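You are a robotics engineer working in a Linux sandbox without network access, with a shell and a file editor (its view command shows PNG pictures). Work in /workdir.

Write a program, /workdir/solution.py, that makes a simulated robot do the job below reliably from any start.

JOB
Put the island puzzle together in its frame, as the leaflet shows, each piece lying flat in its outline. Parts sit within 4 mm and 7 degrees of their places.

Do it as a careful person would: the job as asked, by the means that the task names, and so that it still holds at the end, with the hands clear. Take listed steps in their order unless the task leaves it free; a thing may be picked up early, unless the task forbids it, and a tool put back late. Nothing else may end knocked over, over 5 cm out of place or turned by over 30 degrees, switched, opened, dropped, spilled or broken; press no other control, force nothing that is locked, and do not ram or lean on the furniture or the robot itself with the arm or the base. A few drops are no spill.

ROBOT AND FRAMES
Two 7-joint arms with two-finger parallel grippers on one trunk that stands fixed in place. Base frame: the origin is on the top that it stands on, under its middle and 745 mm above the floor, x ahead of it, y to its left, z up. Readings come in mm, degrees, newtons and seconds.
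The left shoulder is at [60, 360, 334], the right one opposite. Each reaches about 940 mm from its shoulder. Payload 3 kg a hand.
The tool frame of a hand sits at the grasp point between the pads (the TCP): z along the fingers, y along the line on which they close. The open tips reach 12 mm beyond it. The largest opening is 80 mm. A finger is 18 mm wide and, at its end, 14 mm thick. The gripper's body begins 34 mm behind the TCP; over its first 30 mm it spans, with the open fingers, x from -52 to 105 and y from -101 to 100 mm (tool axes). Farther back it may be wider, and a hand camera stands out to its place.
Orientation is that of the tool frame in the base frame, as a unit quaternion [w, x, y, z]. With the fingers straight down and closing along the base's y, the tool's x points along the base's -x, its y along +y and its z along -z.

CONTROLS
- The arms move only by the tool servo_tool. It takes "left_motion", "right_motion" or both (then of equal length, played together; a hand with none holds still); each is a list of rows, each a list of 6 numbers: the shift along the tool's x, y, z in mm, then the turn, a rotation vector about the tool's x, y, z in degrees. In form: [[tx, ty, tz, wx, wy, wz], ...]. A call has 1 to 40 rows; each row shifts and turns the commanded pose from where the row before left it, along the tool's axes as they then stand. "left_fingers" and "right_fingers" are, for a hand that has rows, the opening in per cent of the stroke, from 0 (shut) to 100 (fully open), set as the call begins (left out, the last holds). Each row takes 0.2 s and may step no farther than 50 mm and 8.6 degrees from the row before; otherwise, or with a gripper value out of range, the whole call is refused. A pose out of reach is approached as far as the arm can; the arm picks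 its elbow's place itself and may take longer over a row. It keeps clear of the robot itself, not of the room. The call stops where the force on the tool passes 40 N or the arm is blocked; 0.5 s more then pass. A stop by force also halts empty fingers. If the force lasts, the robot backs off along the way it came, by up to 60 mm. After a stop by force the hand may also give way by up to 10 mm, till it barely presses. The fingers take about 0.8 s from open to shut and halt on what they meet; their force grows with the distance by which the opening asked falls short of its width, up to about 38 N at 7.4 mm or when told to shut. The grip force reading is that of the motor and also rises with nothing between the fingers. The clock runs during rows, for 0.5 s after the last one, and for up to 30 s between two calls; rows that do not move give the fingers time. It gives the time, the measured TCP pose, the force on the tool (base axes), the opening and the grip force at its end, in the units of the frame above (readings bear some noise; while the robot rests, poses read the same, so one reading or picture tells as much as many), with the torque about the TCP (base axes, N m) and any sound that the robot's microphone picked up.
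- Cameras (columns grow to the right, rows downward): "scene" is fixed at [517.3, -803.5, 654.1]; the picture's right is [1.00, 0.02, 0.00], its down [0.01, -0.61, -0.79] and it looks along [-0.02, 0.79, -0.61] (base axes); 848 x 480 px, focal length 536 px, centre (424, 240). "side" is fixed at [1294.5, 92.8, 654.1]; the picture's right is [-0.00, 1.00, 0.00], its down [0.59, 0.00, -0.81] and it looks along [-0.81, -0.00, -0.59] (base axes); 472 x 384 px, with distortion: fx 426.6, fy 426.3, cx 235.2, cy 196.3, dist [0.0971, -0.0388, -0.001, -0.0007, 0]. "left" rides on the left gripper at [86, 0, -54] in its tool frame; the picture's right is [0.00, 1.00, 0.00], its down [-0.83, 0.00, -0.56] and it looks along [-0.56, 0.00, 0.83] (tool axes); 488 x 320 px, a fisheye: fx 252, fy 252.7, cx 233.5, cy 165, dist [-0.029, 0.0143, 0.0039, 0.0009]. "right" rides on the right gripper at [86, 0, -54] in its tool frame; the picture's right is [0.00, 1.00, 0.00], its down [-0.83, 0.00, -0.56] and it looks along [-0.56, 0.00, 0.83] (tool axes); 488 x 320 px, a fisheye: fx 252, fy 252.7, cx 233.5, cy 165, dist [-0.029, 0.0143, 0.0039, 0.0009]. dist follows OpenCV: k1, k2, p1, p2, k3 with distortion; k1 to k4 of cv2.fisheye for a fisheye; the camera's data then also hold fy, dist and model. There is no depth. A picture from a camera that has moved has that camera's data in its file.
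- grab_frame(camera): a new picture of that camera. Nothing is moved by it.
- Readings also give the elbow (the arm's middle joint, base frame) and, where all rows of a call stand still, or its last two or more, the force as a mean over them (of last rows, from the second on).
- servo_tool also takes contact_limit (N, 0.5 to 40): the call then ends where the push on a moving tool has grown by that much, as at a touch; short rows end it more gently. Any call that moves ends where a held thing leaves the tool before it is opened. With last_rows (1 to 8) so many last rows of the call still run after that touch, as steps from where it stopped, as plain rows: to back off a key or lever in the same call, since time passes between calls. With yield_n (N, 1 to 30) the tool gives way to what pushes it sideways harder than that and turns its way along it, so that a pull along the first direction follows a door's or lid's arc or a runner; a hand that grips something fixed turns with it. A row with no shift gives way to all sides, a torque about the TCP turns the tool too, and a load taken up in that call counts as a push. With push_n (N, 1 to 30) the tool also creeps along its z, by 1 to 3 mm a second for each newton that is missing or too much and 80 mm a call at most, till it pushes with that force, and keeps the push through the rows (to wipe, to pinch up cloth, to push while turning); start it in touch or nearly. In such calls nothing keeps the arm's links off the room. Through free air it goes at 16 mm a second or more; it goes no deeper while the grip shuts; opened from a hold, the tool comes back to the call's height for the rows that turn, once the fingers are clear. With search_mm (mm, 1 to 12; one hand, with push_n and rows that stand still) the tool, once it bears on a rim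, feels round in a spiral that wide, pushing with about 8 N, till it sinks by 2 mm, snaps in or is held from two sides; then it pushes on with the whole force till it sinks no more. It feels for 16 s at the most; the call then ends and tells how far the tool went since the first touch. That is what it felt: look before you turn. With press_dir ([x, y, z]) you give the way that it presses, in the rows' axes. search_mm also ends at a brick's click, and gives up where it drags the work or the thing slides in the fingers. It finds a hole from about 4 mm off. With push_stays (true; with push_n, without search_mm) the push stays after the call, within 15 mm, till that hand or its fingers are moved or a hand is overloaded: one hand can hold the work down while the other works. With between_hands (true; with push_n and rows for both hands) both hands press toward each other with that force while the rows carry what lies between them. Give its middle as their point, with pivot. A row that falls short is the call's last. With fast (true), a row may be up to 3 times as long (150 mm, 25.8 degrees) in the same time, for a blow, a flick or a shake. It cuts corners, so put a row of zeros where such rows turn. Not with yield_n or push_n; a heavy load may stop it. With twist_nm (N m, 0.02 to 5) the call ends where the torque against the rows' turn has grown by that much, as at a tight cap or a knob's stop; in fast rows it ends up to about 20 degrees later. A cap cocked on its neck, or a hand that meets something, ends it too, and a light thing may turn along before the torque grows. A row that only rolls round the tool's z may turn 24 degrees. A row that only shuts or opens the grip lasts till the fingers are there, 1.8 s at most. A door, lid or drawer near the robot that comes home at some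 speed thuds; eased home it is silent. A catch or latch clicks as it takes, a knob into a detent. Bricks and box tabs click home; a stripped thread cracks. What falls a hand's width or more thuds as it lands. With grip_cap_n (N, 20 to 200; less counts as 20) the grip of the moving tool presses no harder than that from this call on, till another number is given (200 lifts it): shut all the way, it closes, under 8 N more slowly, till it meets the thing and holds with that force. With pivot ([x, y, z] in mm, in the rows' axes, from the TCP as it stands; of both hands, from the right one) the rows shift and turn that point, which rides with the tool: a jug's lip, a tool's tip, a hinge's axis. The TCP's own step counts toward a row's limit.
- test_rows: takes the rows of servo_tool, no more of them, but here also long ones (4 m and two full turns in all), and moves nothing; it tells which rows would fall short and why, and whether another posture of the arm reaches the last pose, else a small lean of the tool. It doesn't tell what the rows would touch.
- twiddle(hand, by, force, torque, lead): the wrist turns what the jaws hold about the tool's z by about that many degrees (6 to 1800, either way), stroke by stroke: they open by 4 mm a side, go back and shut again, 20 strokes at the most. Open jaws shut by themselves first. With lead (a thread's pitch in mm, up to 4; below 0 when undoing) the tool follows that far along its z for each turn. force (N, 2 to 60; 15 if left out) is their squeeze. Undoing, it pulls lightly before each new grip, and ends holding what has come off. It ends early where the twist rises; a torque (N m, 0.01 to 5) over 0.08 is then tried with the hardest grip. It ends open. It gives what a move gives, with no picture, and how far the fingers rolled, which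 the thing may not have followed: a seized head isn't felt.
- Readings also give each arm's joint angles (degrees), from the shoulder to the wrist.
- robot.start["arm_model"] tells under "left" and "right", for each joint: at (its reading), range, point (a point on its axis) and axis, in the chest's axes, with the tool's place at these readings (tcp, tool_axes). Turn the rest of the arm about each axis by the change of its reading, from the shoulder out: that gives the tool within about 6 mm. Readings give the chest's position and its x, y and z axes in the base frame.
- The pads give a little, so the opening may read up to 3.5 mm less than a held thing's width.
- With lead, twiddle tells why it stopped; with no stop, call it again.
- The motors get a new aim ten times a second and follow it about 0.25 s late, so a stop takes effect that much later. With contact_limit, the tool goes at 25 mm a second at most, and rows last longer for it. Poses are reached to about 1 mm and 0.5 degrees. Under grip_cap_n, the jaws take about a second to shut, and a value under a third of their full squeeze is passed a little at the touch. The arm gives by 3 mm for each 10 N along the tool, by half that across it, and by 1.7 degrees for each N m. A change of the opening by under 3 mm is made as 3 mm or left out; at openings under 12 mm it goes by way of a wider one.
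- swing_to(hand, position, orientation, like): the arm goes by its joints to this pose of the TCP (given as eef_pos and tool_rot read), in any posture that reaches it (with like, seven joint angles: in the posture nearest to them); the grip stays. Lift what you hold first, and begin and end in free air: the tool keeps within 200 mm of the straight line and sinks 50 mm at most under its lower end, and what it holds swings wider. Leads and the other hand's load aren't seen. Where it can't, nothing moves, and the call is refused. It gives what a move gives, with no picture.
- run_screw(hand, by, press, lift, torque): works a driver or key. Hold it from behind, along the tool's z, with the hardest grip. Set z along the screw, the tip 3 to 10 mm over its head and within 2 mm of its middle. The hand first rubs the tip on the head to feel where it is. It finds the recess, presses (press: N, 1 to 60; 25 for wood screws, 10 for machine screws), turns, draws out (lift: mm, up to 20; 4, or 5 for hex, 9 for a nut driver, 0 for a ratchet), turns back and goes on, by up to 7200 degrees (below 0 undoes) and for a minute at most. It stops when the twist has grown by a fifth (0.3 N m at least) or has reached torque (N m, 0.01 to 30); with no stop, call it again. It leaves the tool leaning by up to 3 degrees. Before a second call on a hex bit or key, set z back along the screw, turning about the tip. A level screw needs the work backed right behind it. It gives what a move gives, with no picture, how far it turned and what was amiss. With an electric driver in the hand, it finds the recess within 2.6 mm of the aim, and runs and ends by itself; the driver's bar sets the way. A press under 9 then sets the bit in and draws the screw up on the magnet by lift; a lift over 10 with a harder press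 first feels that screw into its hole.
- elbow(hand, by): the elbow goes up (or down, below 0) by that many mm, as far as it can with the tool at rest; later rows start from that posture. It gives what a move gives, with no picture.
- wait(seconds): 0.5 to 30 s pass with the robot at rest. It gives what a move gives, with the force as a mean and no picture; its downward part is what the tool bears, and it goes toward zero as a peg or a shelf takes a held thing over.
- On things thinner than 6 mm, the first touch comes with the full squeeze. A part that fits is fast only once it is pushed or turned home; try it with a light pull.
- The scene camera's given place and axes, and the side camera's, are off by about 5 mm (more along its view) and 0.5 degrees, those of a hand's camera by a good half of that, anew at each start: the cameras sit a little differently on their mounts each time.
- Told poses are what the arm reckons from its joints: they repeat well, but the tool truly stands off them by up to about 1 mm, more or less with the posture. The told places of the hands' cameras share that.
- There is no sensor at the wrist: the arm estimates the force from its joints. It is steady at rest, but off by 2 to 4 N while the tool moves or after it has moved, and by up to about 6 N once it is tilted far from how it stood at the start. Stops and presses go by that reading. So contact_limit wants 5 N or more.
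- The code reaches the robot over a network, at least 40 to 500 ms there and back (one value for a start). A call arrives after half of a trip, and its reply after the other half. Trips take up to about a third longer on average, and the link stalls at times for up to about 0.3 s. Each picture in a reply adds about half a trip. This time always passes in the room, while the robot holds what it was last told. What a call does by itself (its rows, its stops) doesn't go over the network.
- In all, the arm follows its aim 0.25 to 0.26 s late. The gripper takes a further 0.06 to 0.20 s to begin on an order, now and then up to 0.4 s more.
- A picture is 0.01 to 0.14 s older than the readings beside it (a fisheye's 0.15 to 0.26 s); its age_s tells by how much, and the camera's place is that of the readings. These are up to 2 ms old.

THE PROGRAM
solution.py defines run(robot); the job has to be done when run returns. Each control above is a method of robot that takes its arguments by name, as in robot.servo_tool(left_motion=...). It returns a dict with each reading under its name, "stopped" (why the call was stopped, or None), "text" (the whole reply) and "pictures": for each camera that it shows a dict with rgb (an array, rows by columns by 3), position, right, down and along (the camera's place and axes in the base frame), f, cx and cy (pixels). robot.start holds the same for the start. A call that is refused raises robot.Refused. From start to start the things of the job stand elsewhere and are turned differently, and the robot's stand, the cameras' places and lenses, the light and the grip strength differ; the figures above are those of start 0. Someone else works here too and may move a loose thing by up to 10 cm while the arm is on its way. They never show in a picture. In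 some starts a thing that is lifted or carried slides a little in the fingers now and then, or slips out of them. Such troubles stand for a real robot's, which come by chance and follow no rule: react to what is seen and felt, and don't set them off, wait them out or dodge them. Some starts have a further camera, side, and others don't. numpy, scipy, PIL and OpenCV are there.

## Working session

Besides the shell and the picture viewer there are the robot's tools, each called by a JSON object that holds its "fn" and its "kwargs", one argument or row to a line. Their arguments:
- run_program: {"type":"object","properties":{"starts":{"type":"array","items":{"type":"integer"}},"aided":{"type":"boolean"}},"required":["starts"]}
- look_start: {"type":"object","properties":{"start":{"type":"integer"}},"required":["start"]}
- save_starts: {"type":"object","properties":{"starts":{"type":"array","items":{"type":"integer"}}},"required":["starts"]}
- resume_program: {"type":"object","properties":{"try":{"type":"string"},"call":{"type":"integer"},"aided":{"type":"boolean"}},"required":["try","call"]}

Start 0 reads:
time_s: 0.0
left_eef_pos: [496.0, 453.2, 318.0]
left_tool_rot: [0.0, -0.001, 1.0, 0.0]
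left_ft_force: [0.1, 0.1, -0.2]
left_wrist_torque: [-0.01, 0.01, 0.0]
left_opening: 80.0
left_gripper_force: 0.0
left_joint angles: [-10.7, -16.5, -1.3, 138.8, -0.4, 57.7, -11.7]
left_elbow: [49.2, 359.9, 660.0]
right_eef_pos: [634.4, -48.2, 266.4]
right_tool_rot: [0.0, 0.0, 1.0, 0.0]
right_ft_force: [0.0, 0.0, 0.1]
right_wrist_torque: [0.0, 0.0, 0.0]
right_opening: 80.0
right_gripper_force: 0.1
right_joint angles: [24.5, 21.7, 4.5, 98.9, -1.9, 59.5, 29.7]
right_elbow: [233.1, -274.0, 597.1]
chest position: [0.1, 0.1, 334.1]
chest axes: [[1.0, 0.0, 0.0], [0.0, 1.0, 0.0], [0.0, 0.0, 1.0]]
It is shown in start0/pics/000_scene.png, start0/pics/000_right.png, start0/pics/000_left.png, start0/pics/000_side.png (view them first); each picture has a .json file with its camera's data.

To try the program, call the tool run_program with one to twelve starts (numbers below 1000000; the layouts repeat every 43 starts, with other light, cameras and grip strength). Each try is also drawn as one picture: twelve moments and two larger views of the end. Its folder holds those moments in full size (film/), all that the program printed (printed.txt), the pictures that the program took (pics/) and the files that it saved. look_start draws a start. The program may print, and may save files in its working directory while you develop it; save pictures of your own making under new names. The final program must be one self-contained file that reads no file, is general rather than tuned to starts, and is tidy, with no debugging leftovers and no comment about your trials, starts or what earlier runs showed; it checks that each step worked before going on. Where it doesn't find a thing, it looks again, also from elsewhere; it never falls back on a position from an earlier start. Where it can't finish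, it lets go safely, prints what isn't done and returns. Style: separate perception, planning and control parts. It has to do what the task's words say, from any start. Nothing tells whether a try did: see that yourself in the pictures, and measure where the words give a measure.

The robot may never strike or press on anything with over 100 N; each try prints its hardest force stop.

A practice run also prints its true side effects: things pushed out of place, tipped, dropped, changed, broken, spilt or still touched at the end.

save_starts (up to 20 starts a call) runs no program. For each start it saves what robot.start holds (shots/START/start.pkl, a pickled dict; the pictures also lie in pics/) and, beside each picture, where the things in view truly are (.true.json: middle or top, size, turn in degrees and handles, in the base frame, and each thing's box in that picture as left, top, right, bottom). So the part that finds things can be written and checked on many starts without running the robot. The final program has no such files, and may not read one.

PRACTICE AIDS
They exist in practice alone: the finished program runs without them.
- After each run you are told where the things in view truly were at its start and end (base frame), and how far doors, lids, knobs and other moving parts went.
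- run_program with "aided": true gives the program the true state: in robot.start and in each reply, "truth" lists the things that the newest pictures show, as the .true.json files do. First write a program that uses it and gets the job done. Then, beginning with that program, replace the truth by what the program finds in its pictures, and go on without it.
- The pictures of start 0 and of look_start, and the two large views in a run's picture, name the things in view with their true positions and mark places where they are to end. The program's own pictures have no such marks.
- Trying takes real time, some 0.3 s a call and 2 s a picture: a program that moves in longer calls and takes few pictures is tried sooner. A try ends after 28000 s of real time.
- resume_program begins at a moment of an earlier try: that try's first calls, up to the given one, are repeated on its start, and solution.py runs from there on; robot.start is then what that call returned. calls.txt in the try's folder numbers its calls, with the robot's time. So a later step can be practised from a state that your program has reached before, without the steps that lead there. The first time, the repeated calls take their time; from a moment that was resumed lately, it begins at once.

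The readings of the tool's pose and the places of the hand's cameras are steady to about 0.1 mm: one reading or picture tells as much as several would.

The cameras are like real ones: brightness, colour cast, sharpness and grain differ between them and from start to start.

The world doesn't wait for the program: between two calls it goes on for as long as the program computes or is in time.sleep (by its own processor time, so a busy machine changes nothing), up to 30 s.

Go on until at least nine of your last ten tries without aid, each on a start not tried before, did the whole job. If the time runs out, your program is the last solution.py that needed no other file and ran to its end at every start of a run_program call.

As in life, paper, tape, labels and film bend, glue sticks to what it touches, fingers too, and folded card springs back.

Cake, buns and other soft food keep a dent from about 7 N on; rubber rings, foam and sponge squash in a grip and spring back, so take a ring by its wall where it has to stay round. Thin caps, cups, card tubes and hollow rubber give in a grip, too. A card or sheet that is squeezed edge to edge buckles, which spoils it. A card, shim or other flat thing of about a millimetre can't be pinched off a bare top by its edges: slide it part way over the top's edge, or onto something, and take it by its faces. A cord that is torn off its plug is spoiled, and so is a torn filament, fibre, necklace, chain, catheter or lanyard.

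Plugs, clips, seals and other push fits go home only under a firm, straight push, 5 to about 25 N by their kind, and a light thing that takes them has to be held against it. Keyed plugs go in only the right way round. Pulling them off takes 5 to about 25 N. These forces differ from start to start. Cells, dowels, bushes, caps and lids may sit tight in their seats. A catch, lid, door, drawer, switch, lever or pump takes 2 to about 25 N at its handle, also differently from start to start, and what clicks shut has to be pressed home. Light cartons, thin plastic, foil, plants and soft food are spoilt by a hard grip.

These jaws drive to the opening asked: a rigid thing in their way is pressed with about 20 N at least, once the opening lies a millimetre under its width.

```bash
cd /workdir; ls -laR . | head -50; cat start0/pics/*.json; nproc; free -g; python3 -c "import cv2, scipy, numpy; print(cv2.__version__, scipy.__version__, numpy.__version__)"
```

```text
.:
total 16
drwxr-xr-x  4 agent agent 4096 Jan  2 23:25 .
drwxr-xr-x 22 root  root  4096 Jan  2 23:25 ..
drwxr-xr-x  2 agent agent 4096 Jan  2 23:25 pics
drwxr-xr-x  3 agent agent 4096 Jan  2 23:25 start0

./pics:
total 8
drwxr-xr-x 2 agent agent 4096 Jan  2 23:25 .
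drwxr-xr-x 4 agent agent 4096 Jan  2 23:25 ..

./start0:
total 12
drwxr-xr-x 3 agent agent 4096 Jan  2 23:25 .
drwxr-xr-x 4 agent agent 4096 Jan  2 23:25 ..
drwxr-xr-x 2 agent agent 4096 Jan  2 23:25 pics

./start0/pics:
total 1496
drwxr-xr-x 2 agent agent   4096 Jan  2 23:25 .
drwxr-xr-x 3 agent agent   4096 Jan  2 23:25 ..
-rw-r--r-- 1 agent agent    269 Jan  1  1970 000_left.json
-rw-r--r-- 1 agent agent 266371 Jan  1  1970 000_left.png
-rw-r--r-- 1 agent agent    269 Jan  1  1970 000_right.json
-rw-r--r-- 1 agent agent 226421 Jan  1  1970 000_right.png
-rw-r--r-- 1 agent agent    195 Jan  1  1970 000_scene.json
-rw-r--r-- 1 agent agent 680198 Jan  1  1970 000_scene.png
-rw-r--r-- 1 agent agent    271 Jan  1  1970 000_side.json
-rw-r--r-- 1 agent agent 321552 Jan  1  1970 000_side.png
{"position": [409.9, 452.7, 371.4], "right": [-0.0018, 1.0, -0.0016], "down": [0.8274, 0.0024, 0.5616], "along": [0.5616, -0.0002, -0.8274], "f": 252.0, "cx": 233.5, "cy": 165.0, "fy": 252.7, "dist": [-0.029, 0.0143, 0.0039, 0.0009], "model": "fisheye", "age_s": 0.172}{"position": [546.7, -47.6, 320.3], "right": [-0.0016, 1.0, -0.0016], "down": [0.8279, 0.0023, 0.5609], "along": [0.5609, -0.0005, -0.8279], "f": 252.0, "cx": 233.5, "cy": 165.0, "fy": 252.7, "dist": [-0.029, 0.0143, 0.0039, 0.0009], "model": "fisheye", "age_s": 0.208}{"position": [517.3, -803.5, 654.1], "right": [0.9997, 0.0244, 0.0], "down": [0.0149, -0.6091, -0.7929], "along": [-0.0194, 0.7927, -0.6093], "f": 536.5, "cx": 424.0, "cy": 240.0, "age_s": 0.095}{"position": [1294.5, 92.8, 654.1], "right": [-0.0028, 1.0, 0.0], "down": [0.5896, 0.0016, -0.8077], "along": [-0.8077, -0.0023, -0.5896], "f": 426.6, "cx": 235.2, "cy": 196.3, "fy": 426.3, "dist": [0.0971, -0.0388, -0.001, -0.0007, 0], "model": "radial", "age_s": 0.093}2
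               total        used        free      shared  buff/cache   available
Mem:               3           0           3           0           0           3
Swap:              0           0           0
4.12.0 1.16.1 2.3.5
```

View /workdir/start0/pics/000_scene.png

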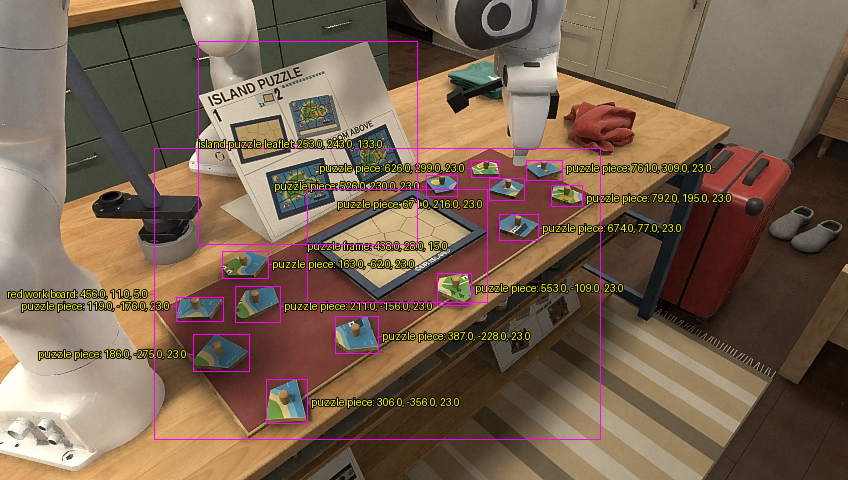

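View /workdir/start0/pics/000_right.png

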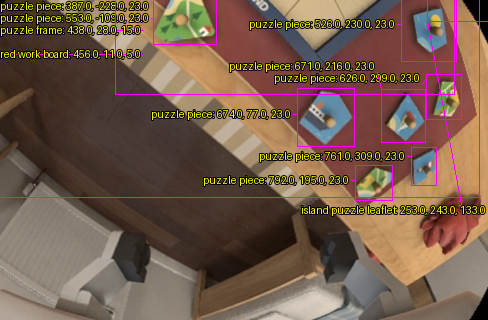

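View /workdir/start0/pics/000_left.png

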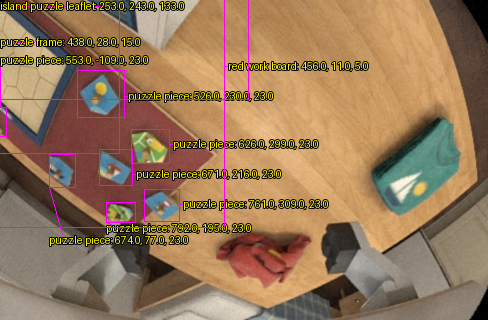

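View /workdir/start0/pics/000_side.png

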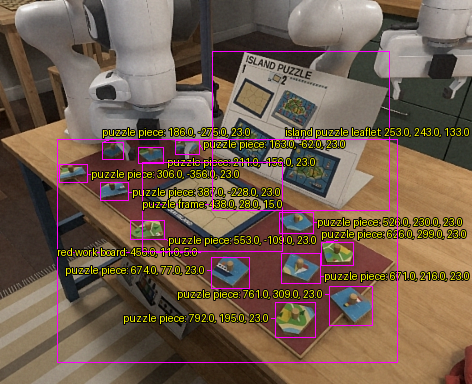

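{"fn": "save_starts", "kwargs": {
  "starts": [0,1,2,3,4,5,6,7,8,9,10,11,12,13,14,15,16,17,18,19]
}}

```text
shots/0: start.pkl, pics/000_scene.true.json, pics/000_right.true.json, pics/000_left.true.json, pics/000_side.true.json
shots/1: start.pkl, pics/000_scene.true.json, pics/000_right.true.json, pics/000_left.true.json, pics/000_side.true.json
shots/2: start.pkl, pics/000_scene.true.json, pics/000_right.true.json, pics/000_left.true.json, pics/000_side.true.json
shots/3: start.pkl, pics/000_scene.true.json, pics/000_right.true.json, pics/000_left.true.json, pics/000_side.true.json
shots/4: start.pkl, pics/000_scene.true.json, pics/000_right.true.json, pics/000_left.true.json, pics/000_side.true.json
shots/5: start.pkl, pics/000_scene.true.json, pics/000_right.true.json, pics/000_left.true.json, pics/000_side.true.json
shots/6: start.pkl, pics/000_scene.true.json, pics/000_right.true.json, pics/000_left.true.json, pics/000_side.true.json
shots/7: start.pkl, pics/000_scene.true.json, pics/000_right.true.json, pics/000_left.true.json, pics/000_side.true.json
shots/8: start.pkl, pics/000_scene.true.json, pics/000_right.true.json, pics/000_left.true.json, pics/000_side.true.json
shots/9: start.pkl, pics/000_scene.true.json, pics/000_right.true.json, pics/000_left.true.json, pics/000_side.true.json
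shots/10: start.pkl, pics/000_scene.true.json, pics/000_right.true.json, pics/000_left.true.json, pics/000_side.true.json
shots/11: start.pkl, pics/000_scene.true.json, pics/000_right.true.json, pics/000_left.true.json, pics/000_side.true.json
shots/12: start.pkl, pics/000_scene.true.json, pics/000_right.true.json, pics/000_left.true.json, pics/000_side.true.json
shots/13: start.pkl, pics/000_scene.true.json, pics/000_right.true.json, pics/000_left.true.json, pics/000_side.true.json
shots/14: start.pkl, pics/000_scene.true.json, pics/000_right.true.json, pics/000_left.true.json, pics/000_side.true.json
shots/15: start.pkl, pics/000_scene.true.json, pics/000_right.true.json, pics/000_left.true.json, pics/000_side.true.json
shots/16: start.pkl, pics/000_scene.true.json, pics/000_right.true.json, pics/000_left.true.json, pics/000_side.true.json
shots/17: start.pkl, pics/000_scene.true.json, pics/000_right.true.json, pics/000_left.true.json, pics/000_side.true.json
shots/18: start.pkl, pics/000_scene.true.json, pics/000_right.true.json, pics/000_left.true.json, pics/000_side.true.json
shots/19: start.pkl, pics/000_scene.true.json, pics/000_right.true.json, pics/000_left.true.json, pics/000_side.true.json
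```

```bash
cd /workdir; ls -R shots/0; cat shots/0/pics/*scene.true.json; pip list 2>/dev/null; which gcc g++
```

```text
shots/0:
pics
start.pkl

shots/0/pics:
000_left.json
000_left.png
000_left.true.json
000_right.json
000_right.png
000_right.true.json
000_scene.json
000_scene.png
000_scene.true.json
000_side.json
000_side.png
000_side.true.json
{"time_s": 0.0, "things": [{"name": "puzzle piece", "centre": [526.0, 230.0, 23.0], "size": [61.0, 61.0, 28.0], "yaw": 25.0, "tilt": 0, "foot_top_z": [9.0, 37.0], "box": [426, 175, 457, 196]}, {"name": "puzzle piece", "centre": [306.0, -356.0, 23.0], "size": [69.0, 52.0, 28.0], "yaw": -67.0, "tilt": 0, "foot_top_z": [9.0, 37.0], "box": [266, 379, 307, 423]}, {"name": "puzzle piece", "centre": [163.0, -62.0, 23.0], "size": [71.0, 70.0, 28.0], "yaw": -24.0, "tilt": 0, "foot_top_z": [9.0, 37.0], "box": [222, 251, 268, 278]}, {"name": "puzzle piece", "centre": [761.0, 309.0, 23.0], "size": [67.0, 58.0, 28.0], "yaw": -151.0, "tilt": 0, "foot_top_z": [9.0, 37.0], "box": [526, 160, 562, 180]}, {"name": "puzzle piece", "centre": [186.0, -275.0, 23.0], "size": [61.0, 70.0, 28.0], "yaw": -118.0, "tilt": 0, "foot_top_z": [9.0, 37.0], "box": [193, 334, 249, 371]}, {"name": "puzzle piece", "centre": [553.0, -109.0, 23.0], "size": [71.0, 72.0, 28.0], "yaw": 36.0, "tilt": 0, "foot_top_z": [9.0, 37.0], "box": [437, 273, 471, 305]}, {"name": "puzzle piece", "centre": [626.0, 299.0, 23.0], "size": [66.0, 74.0, 28.0], "yaw": 123.0, "tilt": 0, "foot_top_z": [9.0, 37.0], "box": [471, 160, 499, 177]}, {"name": "puzzle piece", "centre": [792.0, 195.0, 23.0], "size": [56.0, 76.0, 28.0], "yaw": 47.0, "tilt": 0, "foot_top_z": [9.0, 37.0], "box": [551, 185, 582, 206]}, {"name": "puzzle piece", "centre": [119.0, -176.0, 23.0], "size": [44.0, 70.0, 28.0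], "yaw": 93.0, "tilt": 0, "foot_top_z": [9.0, 37.0], "box": [176, 297, 223, 321]}, {"name": "puzzle piece", "centre": [671.0, 216.0, 23.0], "size": [68.0, 59.0, 28.0], "yaw": -128.0, "tilt": 0, "foot_top_z": [9.0, 37.0], "box": [489, 178, 524, 200]}, {"name": "puzzle piece", "centre": [211.0, -156.0, 23.0], "size": [66.0, 71.0, 28.0], "yaw": 117.0, "tilt": 0, "foot_top_z": [9.0, 37.0], "box": [235, 286, 280, 322]}, {"name": "puzzle piece", "centre": [387.0, -228.0, 23.0], "size": [69.0, 61.0, 28.0], "yaw": 112.0, "tilt": 0, "foot_top_z": [9.0, 37.0], "box": [335, 316, 378, 353]}, {"name": "puzzle piece", "centre": [674.0, 77.0, 23.0], "size": [64.0, 66.0, 28.0], "yaw": 53.0, "tilt": 0, "foot_top_z": [9.0, 37.0], "box": [499, 214, 538, 240]}, {"name": "red work board", "centre": [456.0, 11.0, 5.0], "size": [850.0, 320.0, 9.0], "yaw": 45.0, "tilt": 0, "foot_top_z": [0.0, 9.0], "box": [154, 148, 600, 439]}, {"name": "puzzle frame", "centre": [438.0, 28.0, 15.0], "size": [276.0, 216.0, 12.0], "yaw": 45.0, "tilt": 0, "foot_top_z": [9.0, 21.0], "box": [307, 189, 487, 302]}, {"name": "island puzzle leaflet", "centre": [253.0, 243.0, 133.0], "size": [420.0, 193.0, 265.0], "yaw": 50.0, "tilt": 0, "foot_top_z": [0.0, 265.0], "box": [198, 41, 417, 244]}]}which: no gcc in (/usr/local/sbin:/usr/local/bin:/usr/sbin:/usr/bin:/sbin:/bin)
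which: no g++ in (/usr/local/sbin:/usr/local/bin:/usr/sbin:/usr/bin:/sbin:/bin)
```

{"fn": "save_starts", "kwargs": {
  "starts": [20,21,22,23,24,25,26,27,28,29,30,31,32]
}}

```text
shots/20: start.pkl, pics/000_scene.true.json, pics/000_right.true.json, pics/000_left.true.json, pics/000_side.true.json
shots/21: start.pkl, pics/000_scene.true.json, pics/000_right.true.json, pics/000_left.true.json, pics/000_side.true.json
shots/22: start.pkl, pics/000_scene.true.json, pics/000_right.true.json, pics/000_left.true.json, pics/000_side.true.json
shots/23: start.pkl, pics/000_scene.true.json, pics/000_right.true.json, pics/000_left.true.json, pics/000_side.true.json
shots/24: start.pkl, pics/000_scene.true.json, pics/000_right.true.json, pics/000_left.true.json, pics/000_side.true.json
shots/25: start.pkl, pics/000_scene.true.json, pics/000_right.true.json, pics/000_left.true.json, pics/000_side.true.json
shots/26: start.pkl, pics/000_scene.true.json, pics/000_right.true.json, pics/000_left.true.json, pics/000_side.true.json
shots/27: start.pkl, pics/000_scene.true.json, pics/000_right.true.json, pics/000_left.true.json, pics/000_side.true.json
shots/28: start.pkl, pics/000_scene.true.json, pics/000_right.true.json, pics/000_left.true.json, pics/000_side.true.json
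shots/29: start.pkl, pics/000_scene.true.json, pics/000_right.true.json, pics/000_left.true.json, pics/000_side.true.json
shots/30: start.pkl, pics/000_scene.true.json, pics/000_right.true.json, pics/000_left.true.json, pics/000_side.true.json
shots/31: start.pkl, pics/000_scene.true.json, pics/000_right.true.json, pics/000_left.true.json, pics/000_side.true.json
shots/32: start.pkl, pics/000_scene.true.json, pics/000_right.true.json, pics/000_left.true.json, pics/000_side.true.json
```

```bash
cd /workdir; mkdir -p dev v; cat > dev/s1.py <<'E'
import pickle,json,numpy as np,cv2,glob
ims=[]
for s in range(20):
    d=pickle.load(open(f'shots/{s}/start.pkl','rb'))
    if s==0:
        for k,v in d.items():
            if k!='pictures': print(k,v)
        print({k:{a:b for a,b in v.items() if a!='rgb'} for k,v in d['pictures'].items()})
    th={}
    for f in glob.glob(f'shots/{s}/pics/*.true.json'):
        for t in json.load(open(f))['things']: th[(t['name'],tuple(t['centre']))]=t
    th=list(th.values())
    P=[t for t in th if t['name']=='puzzle piece']
    print(s,list(d['pictures']),len(P),[(t['name'],t['centre'],t['size'],t['yaw']) for t in th if t['name']!='puzzle piece'],d['pictures']['scene']['position'],d['pictures']['scene']['rgb'].shape,d['pictures']['left']['rgb'].shape,d['pictures']['left']['f'],d['left_eef_pos'],d['right_eef_pos'])
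    ims.append(d['pictures']['scene']['rgb'][...,::-1])
for i in range(0,20,4):
    cv2.imwrite(f'v/m{i}.png',np.vstack([np.hstack(ims[i:i+2]),np.hstack(ims[i+2:i+4])]))
E
python3 dev/s1.py
```

```text
stopped None
text time_s: 0.0
left_eef_pos: [496.0, 453.2, 318.0]
left_tool_rot: [0.0, -0.001, 1.0, 0.0]
left_ft_force: [0.1, 0.1, -0.2]
left_wrist_torque: [-0.01, 0.01, 0.0]
left_opening: 80.0
left_gripper_force: 0.0
left_joint angles: [-10.7, -16.5, -1.3, 138.8, -0.4, 57.7, -11.7]
left_elbow: [49.2, 359.9, 660.0]
right_eef_pos: [634.4, -48.2, 266.4]
right_tool_rot: [0.0, 0.0, 1.0, 0.0]
right_ft_force: [0.0, 0.0, 0.1]
right_wrist_torque: [0.0, 0.0, 0.0]
right_opening: 80.0
right_gripper_force: 0.1
right_joint angles: [24.5, 21.7, 4.5, 98.9, -1.9, 59.5, 29.7]
right_elbow: [233.1, -274.0, 597.1]
chest position: [0.1, 0.1, 334.1]
chest axes: [[1.0, 0.0, 0.0], [0.0, 1.0, 0.0], [0.0, 0.0, 1.0]]
time_s 0.0
left_eef_pos [496.0, 453.2, 318.0]
left_tool_rot [0.0, -0.001, 1.0, 0.0]
left_ft_force [0.1, 0.1, -0.2]
left_wrist_torque [-0.01, 0.01, 0.0]
left_opening 80.0
left_gripper_force 0.0
left_joint angles [-10.7, -16.5, -1.3, 138.8, -0.4, 57.7, -11.7]
left_elbow [49.2, 359.9, 660.0]
right_eef_pos [634.4, -48.2, 266.4]
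right_tool_rot [0.0, 0.0, 1.0, 0.0]
right_ft_force [0.0, 0.0, 0.1]
right_wrist_torque [0.0, 0.0, 0.0]
right_opening 80.0
right_gripper_force 0.1
right_joint angles [24.5, 21.7, 4.5, 98.9, -1.9, 59.5, 29.7]
right_elbow [233.1, -274.0, 597.1]
chest position [0.1, 0.1, 334.1]
chest axes [[1.0, 0.0, 0.0], [0.0, 1.0, 0.0], [0.0, 0.0, 1.0]]
arm_model {'left': {'at': [-10.68, -16.52, -1.34, 138.81, -0.42, 57.68, -11.68], 'range': [[-164.0, 164.0], [-99.0, 99.0], [-164.0, 164.0], [6.0, 174.0], [-164.0, 164.0], [-33.0, 179.0], [-209.0, 119.0]], 'point': [[60.0, 360.0, 0.0], [60.0, 360.0, 0.0], [-28.3, 343.3, 303.0], [49.0, 359.9, 326.4], [409.9, 435.4, 191.0], [409.9, 435.4, 191.0], [496.1, 453.3, 84.1]], 'axis': [[0.0, 0.0, -1.0], [-0.1853, 0.9827, 0.0], [0.2795, 0.0527, -0.9587], [-0.2072, 0.9783, -0.0066], [-0.8277, -0.1717, 0.5343], [-0.2034, 0.9791, -0.0005], [-0.0005, 0.0004, 1.0]], 'slides': [False, False, False, False, False, False, False], 'tcp': [496.1, 453.2, -15.9], 'tool_axes': [[-1.0, -0.001, -0.0005], [-0.001, 1.0, -0.0004], [0.0005, -0.0004, -1.0]]}, 'right': {'at': [24.51, 21.67, 4.53, 98.9, -1.94, 59.54, 29.67], 'range': [[-164.0, 164.0], [-99.0, 99.0], [-164.0, 164.0], [6.0, 174.0], [-164.0, 164.0], [-33.0, 179.0], [-209.0, 119.0]], 'point': [[60.0, -360.0, 0.0], [60.0, -360.0, 0.0], [166.2, -311.6, 293.7], [233.0, -274.0, 263.3], [558.2, -91.7, 139.5], [558.2, -91.7, 139.5], [634.5, -48.1, 32.4]], 'axis': [[0.0, 0.0, 1.0], [-0.4148, 0.9099, 0.0], [0.336, 0.1532, 0.9293], [-0.4803, 0.8766, 0.0291], [0.7484, 0.4269, -0.5075], [-0.4955, 0.8686, 0.0], [-0.0006, -0.0003, -1.0]], 'slides': [False, False, False, False, False, False, False], 'tcp': [634.5, -48.2, -67.6], 'tool_axes': [[-1.0, -0.0006, 0.0006], [-0.0006, 1.0, -0.0003], [-0.0006, -0.0003, -1.0]]}}
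{'scene': {'position': array([ 517.3, -803.5,  654.1]), 'right': array([0.9997, 0.0244, 0.    ]), 'down': array([ 0.0149, -0.6091, -0.7929]), 'along': array([-0.0194,  0.7927, -0.6093]), 'f': 536.5, 'cx': 424.0, 'cy': 240.0, 'age_s': 0.095}, 'right': {'position': array([546.7, -47.6, 320.3]), 'right': array([-0.0016,  1.    , -0.0016]), 'down': array([0.8279, 0.0023, 0.5609]), 'along': array([ 5.609e-01, -5.000e-04, -8.279e-01]), 'f': 252.0, 'cx': 233.5, 'cy': 165.0, 'fy': 252.7, 'dist': array([-0.029 ,  0.0143,  0.0039,  0.0009]), 'model': 'fisheye', 'age_s': 0.208}, 'left': {'position': array([409.9, 452.7, 371.4]), 'right': array([-0.0018,  1.    , -0.0016]), 'down': array([0.8274, 0.0024, 0.5616]), 'along': array([ 5.616e-01, -2.000e-04, -8.274e-01]), 'f': 252.0, 'cx': 233.5, 'cy': 165.0, 'fy': 252.7, 'dist': array([-0.029 ,  0.0143,  0.0039,  0.0009]), 'model': 'fisheye', 'age_s': 0.172}, 'side': {'position': array([1294.5,   92.8,  654.1]), 'right': array([-0.0028,  1.    ,  0.    ]), 'down': array([ 0.5896,  0.0016, -0.8077]), 'along': array([-0.8077, -0.0023, -0.5896]), 'f': 426.6, 'cx': 235.2, 'cy': 196.3, 'fy': 426.3, 'dist': array([ 0.0971, -0.0388, -0.001 , -0.0007,  0.    ]), 'model': 'radial', 'age_s': 0.093}}
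0 ['scene', 'right', 'left', 'side'] 13 [('red work board', [456.0, 11.0, 5.0], [850.0, 320.0, 9.0], 45.0), ('puzzle frame', [438.0, 28.0, 15.0], [276.0, 216.0, 12.0], 45.0), ('island puzzle leaflet', [253.0, 243.0, 133.0], [420.0, 193.0, 265.0], 50.0)] [ 517.3 -803.5  654.1] (480, 848, 3) (320, 488, 3) 252.0 [496.0, 453.2, 318.0] [634.4, -48.2, 266.4]Traceback (most recent call last):
  File "/workdir/dev/s1.py", line 14, in <module>
    print(s,list(d['pictures']),len(P),[(t['name'],t['centre'],t['size'],t['yaw']) for t in th if t['name']!='puzzle piece'],d['pictures']['scene']['position'],d['pictures']['scene']['rgb'].shape,d['pictures']['left']['rgb'].shape,d['pictures']['left']['f'],d['left_eef_pos'],d['right_eef_pos'])
                                                               ~^^^^^^^^
KeyError: 'size'
```

```bash
cd /workdir; sed -i "s/t\['size'\],t\['yaw'\]/t.get('size'),t.get('yaw')/; s/if s==0:/if s==-1:/; s/range(20)/range(33)/; s/range(0,20,4)/range(0,32,4)/" dev/s1.py; python3 dev/s1.py | sed 's/\.0//g'; cat shots/1/pics/000_scene.true.json | tr '{' '\n' | grep -v "puzzle piece"
```

```text
0 ['scene', 'right', 'left', 'side'] 13 [('red work board', [456, 11, 5], [850, 320, 9], 45), ('puzzle frame', [438, 28, 15], [276, 216, 12], 45), ('island puzzle leaflet', [253, 243, 133], [420, 193, 265], 50)] [ 517.3 -803.5  654.1] (480, 848, 3) (320, 488, 3) 252 [496, 453.2, 318] [634.4, -48.2, 266.4]
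1 ['scene', 'right', 'left', 'side'] 13 [('puzzle frame', [490, -170, 15], [276, 216, 12], 90), ('red work board', [515, -170, 5], [850, 320, 9], 90), ('red t-shirt', [490, 536, 28], None, None)] [ 1114.9 -1170.9   895.5] (480, 848, 3) (320, 488, 3) 252 [620.7, 253.5, 274.5] [611.1, -192.4, 347.5]
2 ['scene', 'right', 'left', 'side'] 13 [('island puzzle leaflet', [383, 388, 133], [420, 193, 265], 33), ('puzzle frame', [509, 99, 15], [276, 216, 12], 45), ('red work board', [527, 81, 5], [850, 320, 9], 45)] [1418.8  151.2 1110.6] (480, 848, 3) (320, 488, 3) 252 [413.8, 400, 354.6] [484.2, 28.1, 346.2]
3 ['scene', 'right', 'left', 'side'] 13 [('puzzle frame', [540, -20, 15], [276, 216, 12], 90), ('red work board', [565, -20, 5], [850, 320, 9], 90), ('red t-shirt', [540, 686, 28], None, None)] [844.9 476.7 971.2] (480, 848, 3) (320, 488, 3) 252 [534.5, 407.1, 274.8] [527.4, -51.6, 321.9]
4 ['scene', 'right', 'left', 'side'] 12 [('red work board', [527, 10, 5], [850, 320, 9], 45), ('puzzle frame', [509, 28, 15], [276, 216, 12], 45), ('island puzzle leaflet', [240, 207, 133], [420, 193, 265], 34)] [1351.8  147.1  704.8] (480, 848, 3) (320, 488, 3) 252 [510.1, 360.6, 257.9] [685.5, -132.7, 246.7]
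5 ['scene', 'right', 'left', 'side'] 13 [('puzzle frame', [540, -120, 15], [276, 216, 12], 90), ('red work board', [565, -120, 5], [850, 320, 9], 90), ('red t-shirt', [540, 586, 28], None, None)] [933.4 622.2 748.2] (480, 848, 3) (320, 488, 3) 252 [505.3, 385, 338] [591.4, -200.5, 321.6]
6 ['scene', 'right', 'left', 'side'] 13 [('island puzzle leaflet', [347, 278, 133], [420, 193, 265], 34), ('red work board', [527, 10, 5], [850, 320, 9], 45), ('puzzle frame', [509, 28, 15], [276, 216, 12], 45)] [1581.5  271.8  822.9] (480, 848, 3) (320, 488, 3) 252 [500, 448.5, 254.6] [599.7, -113.2, 300.8]
7 ['scene', 'right', 'left', 'side'] 13 [('puzzle frame', [540, -20, 15], [276, 216, 12], 90), ('red work board', [565, -20, 5], [850, 320, 9], 90), ('red t-shirt', [540, 686, 28], None, None)] [956.5 664.1 751.6] (480, 848, 3) (320, 488, 3) 252 [345.7, 435, 298.2] [618.1, 7.7, 325.1]
8 ['scene', 'right', 'left', 'side'] 13 [('puzzle frame', [509, 28, 15], [276, 216, 12], 45), ('red work board', [527, 10, 5], [850, 320, 9], 45), ('island puzzle leaflet', [337, 276, 133], [420, 193, 265], 42)] [1620.5    6.7  944.9] (480, 848, 3) (320, 488, 3) 252 [527.6, 360.7, 314.5] [520.5, -48.6, 247.1]
9 ['scene', 'right', 'left', 'side'] 13 [('puzzle frame', [540, -20, 15], [276, 216, 12], 90), ('red work board', [565, -20, 5], [850, 320, 9], 90), ('red t-shirt', [540, 686, 28], None, None)] [1194.3 -602.3  677. ] (480, 848, 3) (320, 488, 3) 252 [426.9, 419.2, 353.9] [640.7, -14.8, 335.8]
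10 ['scene', 'right', 'left', 'side'] 13 [('red work board', [527, 10, 5], [850, 320, 9], 45), ('puzzle frame', [509, 28, 15], [276, 216, 12], 45), ('island puzzle leaflet', [266, 256, 133], [420, 193, 265], 38)] [1273.5  141.9  826.2] (480, 848, 3) (320, 488, 3) 252 [526.3, 348.1, 285.4] [562.5, -99.1, 278.3]
11 ['scene', 'right', 'left', 'side'] 13 [('puzzle frame', [540, -20, 15], [276, 216, 12], 90), ('red work board', [565, -20, 5], [850, 320, 9], 90), ('red t-shirt', [540, 686, 28], None, None)] [1008.9  931.6  983.2] (480, 848, 3) (320, 488, 3) 252 [504.4, 473, 322.5] [600.7, -8.8, 317.9]
12 ['scene', 'right', 'left', 'side'] 13 [('island puzzle leaflet', [371, 344, 133], [420, 193, 265], 36), ('red work board', [562, 46, 5], [850, 320, 9], 45), ('puzzle frame', [544, 64, 15], [276, 216, 12], 45)] [1610.  -109.9  952.1] (480, 848, 3) (320, 488, 3) 252 [524.7, 405.2, 348.2] [587.5, -102.3, 333.2]
13 ['scene', 'right', 'left', 'side'] 13 [('red work board', [527, 10, 5], [850, 320, 9], 45), ('puzzle frame', [509, 28, 15], [276, 216, 12], 45)] [1305.9  139.8  665.1] (480, 848, 3) (320, 488, 3) 252 [491.4, 458.2, 350.6] [677.1, -139.9, 301.4]
14 ['scene', 'right', 'left', 'side'] 13 [('puzzle frame', [540, -120, 15], [276, 216, 12], 90), ('red work board', [565, -120, 5], [850, 320, 9], 90), ('red t-shirt', [540, 586, 28], None, None)] [968.6 568.6 817.6] (480, 848, 3) (320, 488, 3) 252 [512.7, 394.4, 304.6] [621.4, -114.9, 333.4]
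15 ['scene', 'right', 'left', 'side'] 13 [('puzzle frame', [540, 80, 15], [276, 216, 12], 90), ('red work board', [565, 80, 5], [850, 320, 9], 90), ('island puzzle leaflet', [220, 56, 133], [420, 193, 265], 73)] [ 960.4 -888.1 1032.2] (480, 848, 3) (320, 488, 3) 252 [356.7, 445.9, 295.7] [554.9, 75.6, 313]
16 ['scene', 'right', 'left', 'side'] 13 [('puzzle frame', [474, 64, 15], [276, 216, 12], 45), ('red work board', [491, 46, 5], [850, 320, 9], 45), ('island puzzle leaflet', [204, 247, 133], [420, 193, 265], 41)] [ 388.1 -772.3  656.7] (480, 848, 3) (320, 488, 3) 252 [484.6, 465.2, 267.6] [511.7, -52.8, 324.3]
17 ['scene', 'right', 'left', 'side'] 13 [('puzzle frame', [540, -20, 15], [276, 216, 12], 90), ('red work board', [565, -20, 5], [850, 320, 9], 90), ('island puzzle leaflet', [229, -7, 133], [420, 193, 265], 97)] [1022.8  582.8  782.9] (480, 848, 3) (320, 488, 3) 252 [435.6, 442.7, 354.1] [524.2, 16.4, 258.9]
18 ['scene', 'right', 'left', 'side'] 13 [('puzzle frame', [540, -20, 15], [276, 216, 12], 90), ('red work board', [565, -20, 5], [850, 320, 9], 90), ('red t-shirt', [540, 686, 28], None, None)] [ 868.3 -782.7  763.4] (480, 848, 3) (320, 488, 3) 252 [490.4, 459.1, 284.4] [484.7, 26.8, 333]
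19 ['scene', 'right', 'left', 'side'] 13 [('puzzle frame', [509, 28, 15], [276, 216, 12], 45), ('red work board', [527, 10, 5], [850, 320, 9], 45), ('island puzzle leaflet', [250, 230, 133], [420, 193, 265], 51)] [1181.6  375.9  755.4] (480, 848, 3) (320, 488, 3) 252 [571.1, 378.6, 248.9] [577.1, -35.2, 249.5]
20 ['scene', 'right', 'left', 'side'] 13 [('puzzle frame', [540, -20, 15], [276, 216, 12], 90), ('red work board', [565, -20, 5], [850, 320, 9], 90), ('island puzzle leaflet', [247, 37, 133], [420, 193, 265], 88)] [1018.7  766.6 1199.2] (480, 848, 3) (320, 488, 3) 252 [475, 501.8, 353.8] [588.5, -25.5, 248.3]
21 ['scene', 'right', 'left', 'side'] 13 [('puzzle frame', [540, -120, 15], [276, 216, 12], 90), ('red work board', [565, -120, 5], [850, 320, 9], 90), ('red t-shirt', [540, 586, 28], None, None)] [ 959.9 -804.4  702.3] (480, 848, 3) (320, 488, 3) 252 [489.5, 308.9, 309.3] [641.4, -132.9, 277.9]
22 ['scene', 'right', 'left', 'side'] 13 [('puzzle frame', [540, -120, 15], [276, 216, 12], 90), ('red work board', [565, -120, 5], [850, 320, 9], 90), ('red t-shirt', [540, 586, 28], None, None)] [838.1 417.  949.8] (480, 848, 3) (320, 488, 3) 252 [461.3, 303.6, 295.2] [541.5, -82.2, 339.9]
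23 ['scene', 'right', 'left', 'side'] 13 [('puzzle frame', [540, -120, 15], [276, 216, 12], 90), ('red work board', [565, -120, 5], [850, 320, 9], 90), ('red t-shirt', [540, 586, 28], None, None)] [999.3 539.6 765.3] (480, 848, 3) (320, 488, 3) 252 [567.8, 342.9, 290.1] [521.2, -153.8, 350.9]
24 ['scene', 'right', 'left', 'side'] 13 [('red work board', [527, 10, 5], [850, 320, 9], 45), ('puzzle frame', [509, 28, 15], [276, 216, 12], 45), ('island puzzle leaflet', [281, 263, 133], [420, 193, 265], 45)] [1334.8  286.5  651.1] (480, 848, 3) (320, 488, 3) 252 [522.9, 371.5, 265.1] [541.5, -95.3, 282.8]
25 ['scene', 'right', 'left', 'side'] 13 [('puzzle frame', [540, -20, 15], [276, 216, 12], 90), ('red work board', [565, -20, 5], [850, 320, 9], 90), ('red t-shirt', [540, 686, 28], None, None)] [1009.7  526.5  864.1] (480, 848, 3) (320, 488, 3) 252 [491.5, 457.6, 296.9] [555.3, -35.5, 287.9]
26 ['scene', 'right', 'left', 'side'] 13 [('red work board', [491, 46, 5], [850, 320, 9], 45), ('puzzle frame', [474, 64, 15], [276, 216, 12], 45), ('island puzzle leaflet', [198, 220, 133], [420, 193, 265], 41)] [911.6 530.4 925.2] (480, 848, 3) (320, 488, 3) 252 [522.9, 421.9, 254.4] [619.8, -58.6, 276.9]
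27 ['scene', 'right', 'left', 'side'] 13 [('island puzzle leaflet', [348, 294, 133], [420, 193, 265], 34), ('red work board', [491, -25, 5], [850, 320, 9], 45), ('puzzle frame', [474, -7, 15], [276, 216, 12], 45)] [1285.1    3.5  678.3] (480, 848, 3) (320, 488, 3) 252 [577.1, 373.4, 267.6] [616.5, -84.1, 306]
28 ['scene', 'right', 'left', 'side'] 13 [('red work board', [565, -20, 5], [850, 320, 9], 90), ('puzzle frame', [540, -20, 15], [276, 216, 12], 90), ('red t-shirt', [540, 686, 28], None, None)] [1135.7  401.7  853. ] (480, 848, 3) (320, 488, 3) 252 [431.9, 426.8, 337.3] [653.5, -42.4, 273.2]
29 ['scene', 'right', 'left', 'side'] 13 [('red work board', [515, -170, 5], [850, 320, 9], 90), ('puzzle frame', [490, -170, 15], [276, 216, 12], 90), ('red t-shirt', [490, 536, 28], None, None)] [ 1533.5 -1704.6  1478.3] (480, 848, 3) (320, 488, 3) 252 [487, 228.1, 287.1] [648.4, -163.8, 266.5]
30 ['scene', 'right', 'left', 'side'] 13 [('red work board', [527, 10, 5], [850, 320, 9], 45), ('puzzle frame', [509, 28, 15], [276, 216, 12], 45), ('island puzzle leaflet', [246, 229, 133], [420, 193, 265], 39)] [1569.  -155.3  984.3] (480, 848, 3) (320, 488, 3) 252 [558.7, 420.6, 283.3] [581.9, -62.2, 244.3]
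31 ['scene', 'right', 'left', 'side'] 13 [('puzzle frame', [540, -20, 15], [276, 216, 12], 90), ('red work board', [565, -20, 5], [850, 320, 9], 90), ('island puzzle leaflet', [274, -5, 133], [420, 193, 265], 94)] [1098.6  910.8 1560.5] (480, 848, 3) (320, 488, 3) 252 [499, 450.7, 273] [550.6, -60.4, 247.8]
32 ['scene', 'right', 'left', 'side'] 13 [('red work board', [456, 11, 5], [850, 320, 9], 45), ('puzzle frame', [438, 28, 15], [276, 216, 12], 45), ('island puzzle leaflet', [255, 233, 133], [420, 193, 265], 43)] [ 335.5 -650.1  888.5] (480, 848, 3) (320, 488, 3) 252 [442.2, 383.7, 346.1] [570.7, 0.6, 283.5]

"time_s": 0.0, "things": [
"name": "puzzle frame", "centre": [490.0, -170.0, 15.0], "size": [276.0, 216.0, 12.0], "yaw": 90.0, "tilt": 0, "foot_top_z": [9.0, 21.0], "box": [316, 186, 465, 284]}, 
"name": "red work board", "centre": [515.0, -170.0, 5.0], "size": [850.0, 320.0, 9.0], "yaw": 90.0, "tilt": 0, "foot_top_z": [0.0, 9.0], "box": [213, 137, 540, 402]}, 
"name": "red t-shirt", "centre": [490.0, 536.0, 28.0], "corners": [[373.0, 584.0, 7.0], [485.0, 436.0, 38.0], [581.0, 458.0, 13.0], [506.0, 647.0, 11.0]], "top_z": 73.0, "own_corners": [[553.0, 518.0, 2.0], [524.0, 605.0, 2.0], [494.0, 632.0, 1.0], [534.0, 454.0, 1.0]], "lies_open": 0.2, "neck": [390.0, 557.0, 2.0], "box": [481, 79, 548, 126]}]}
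```

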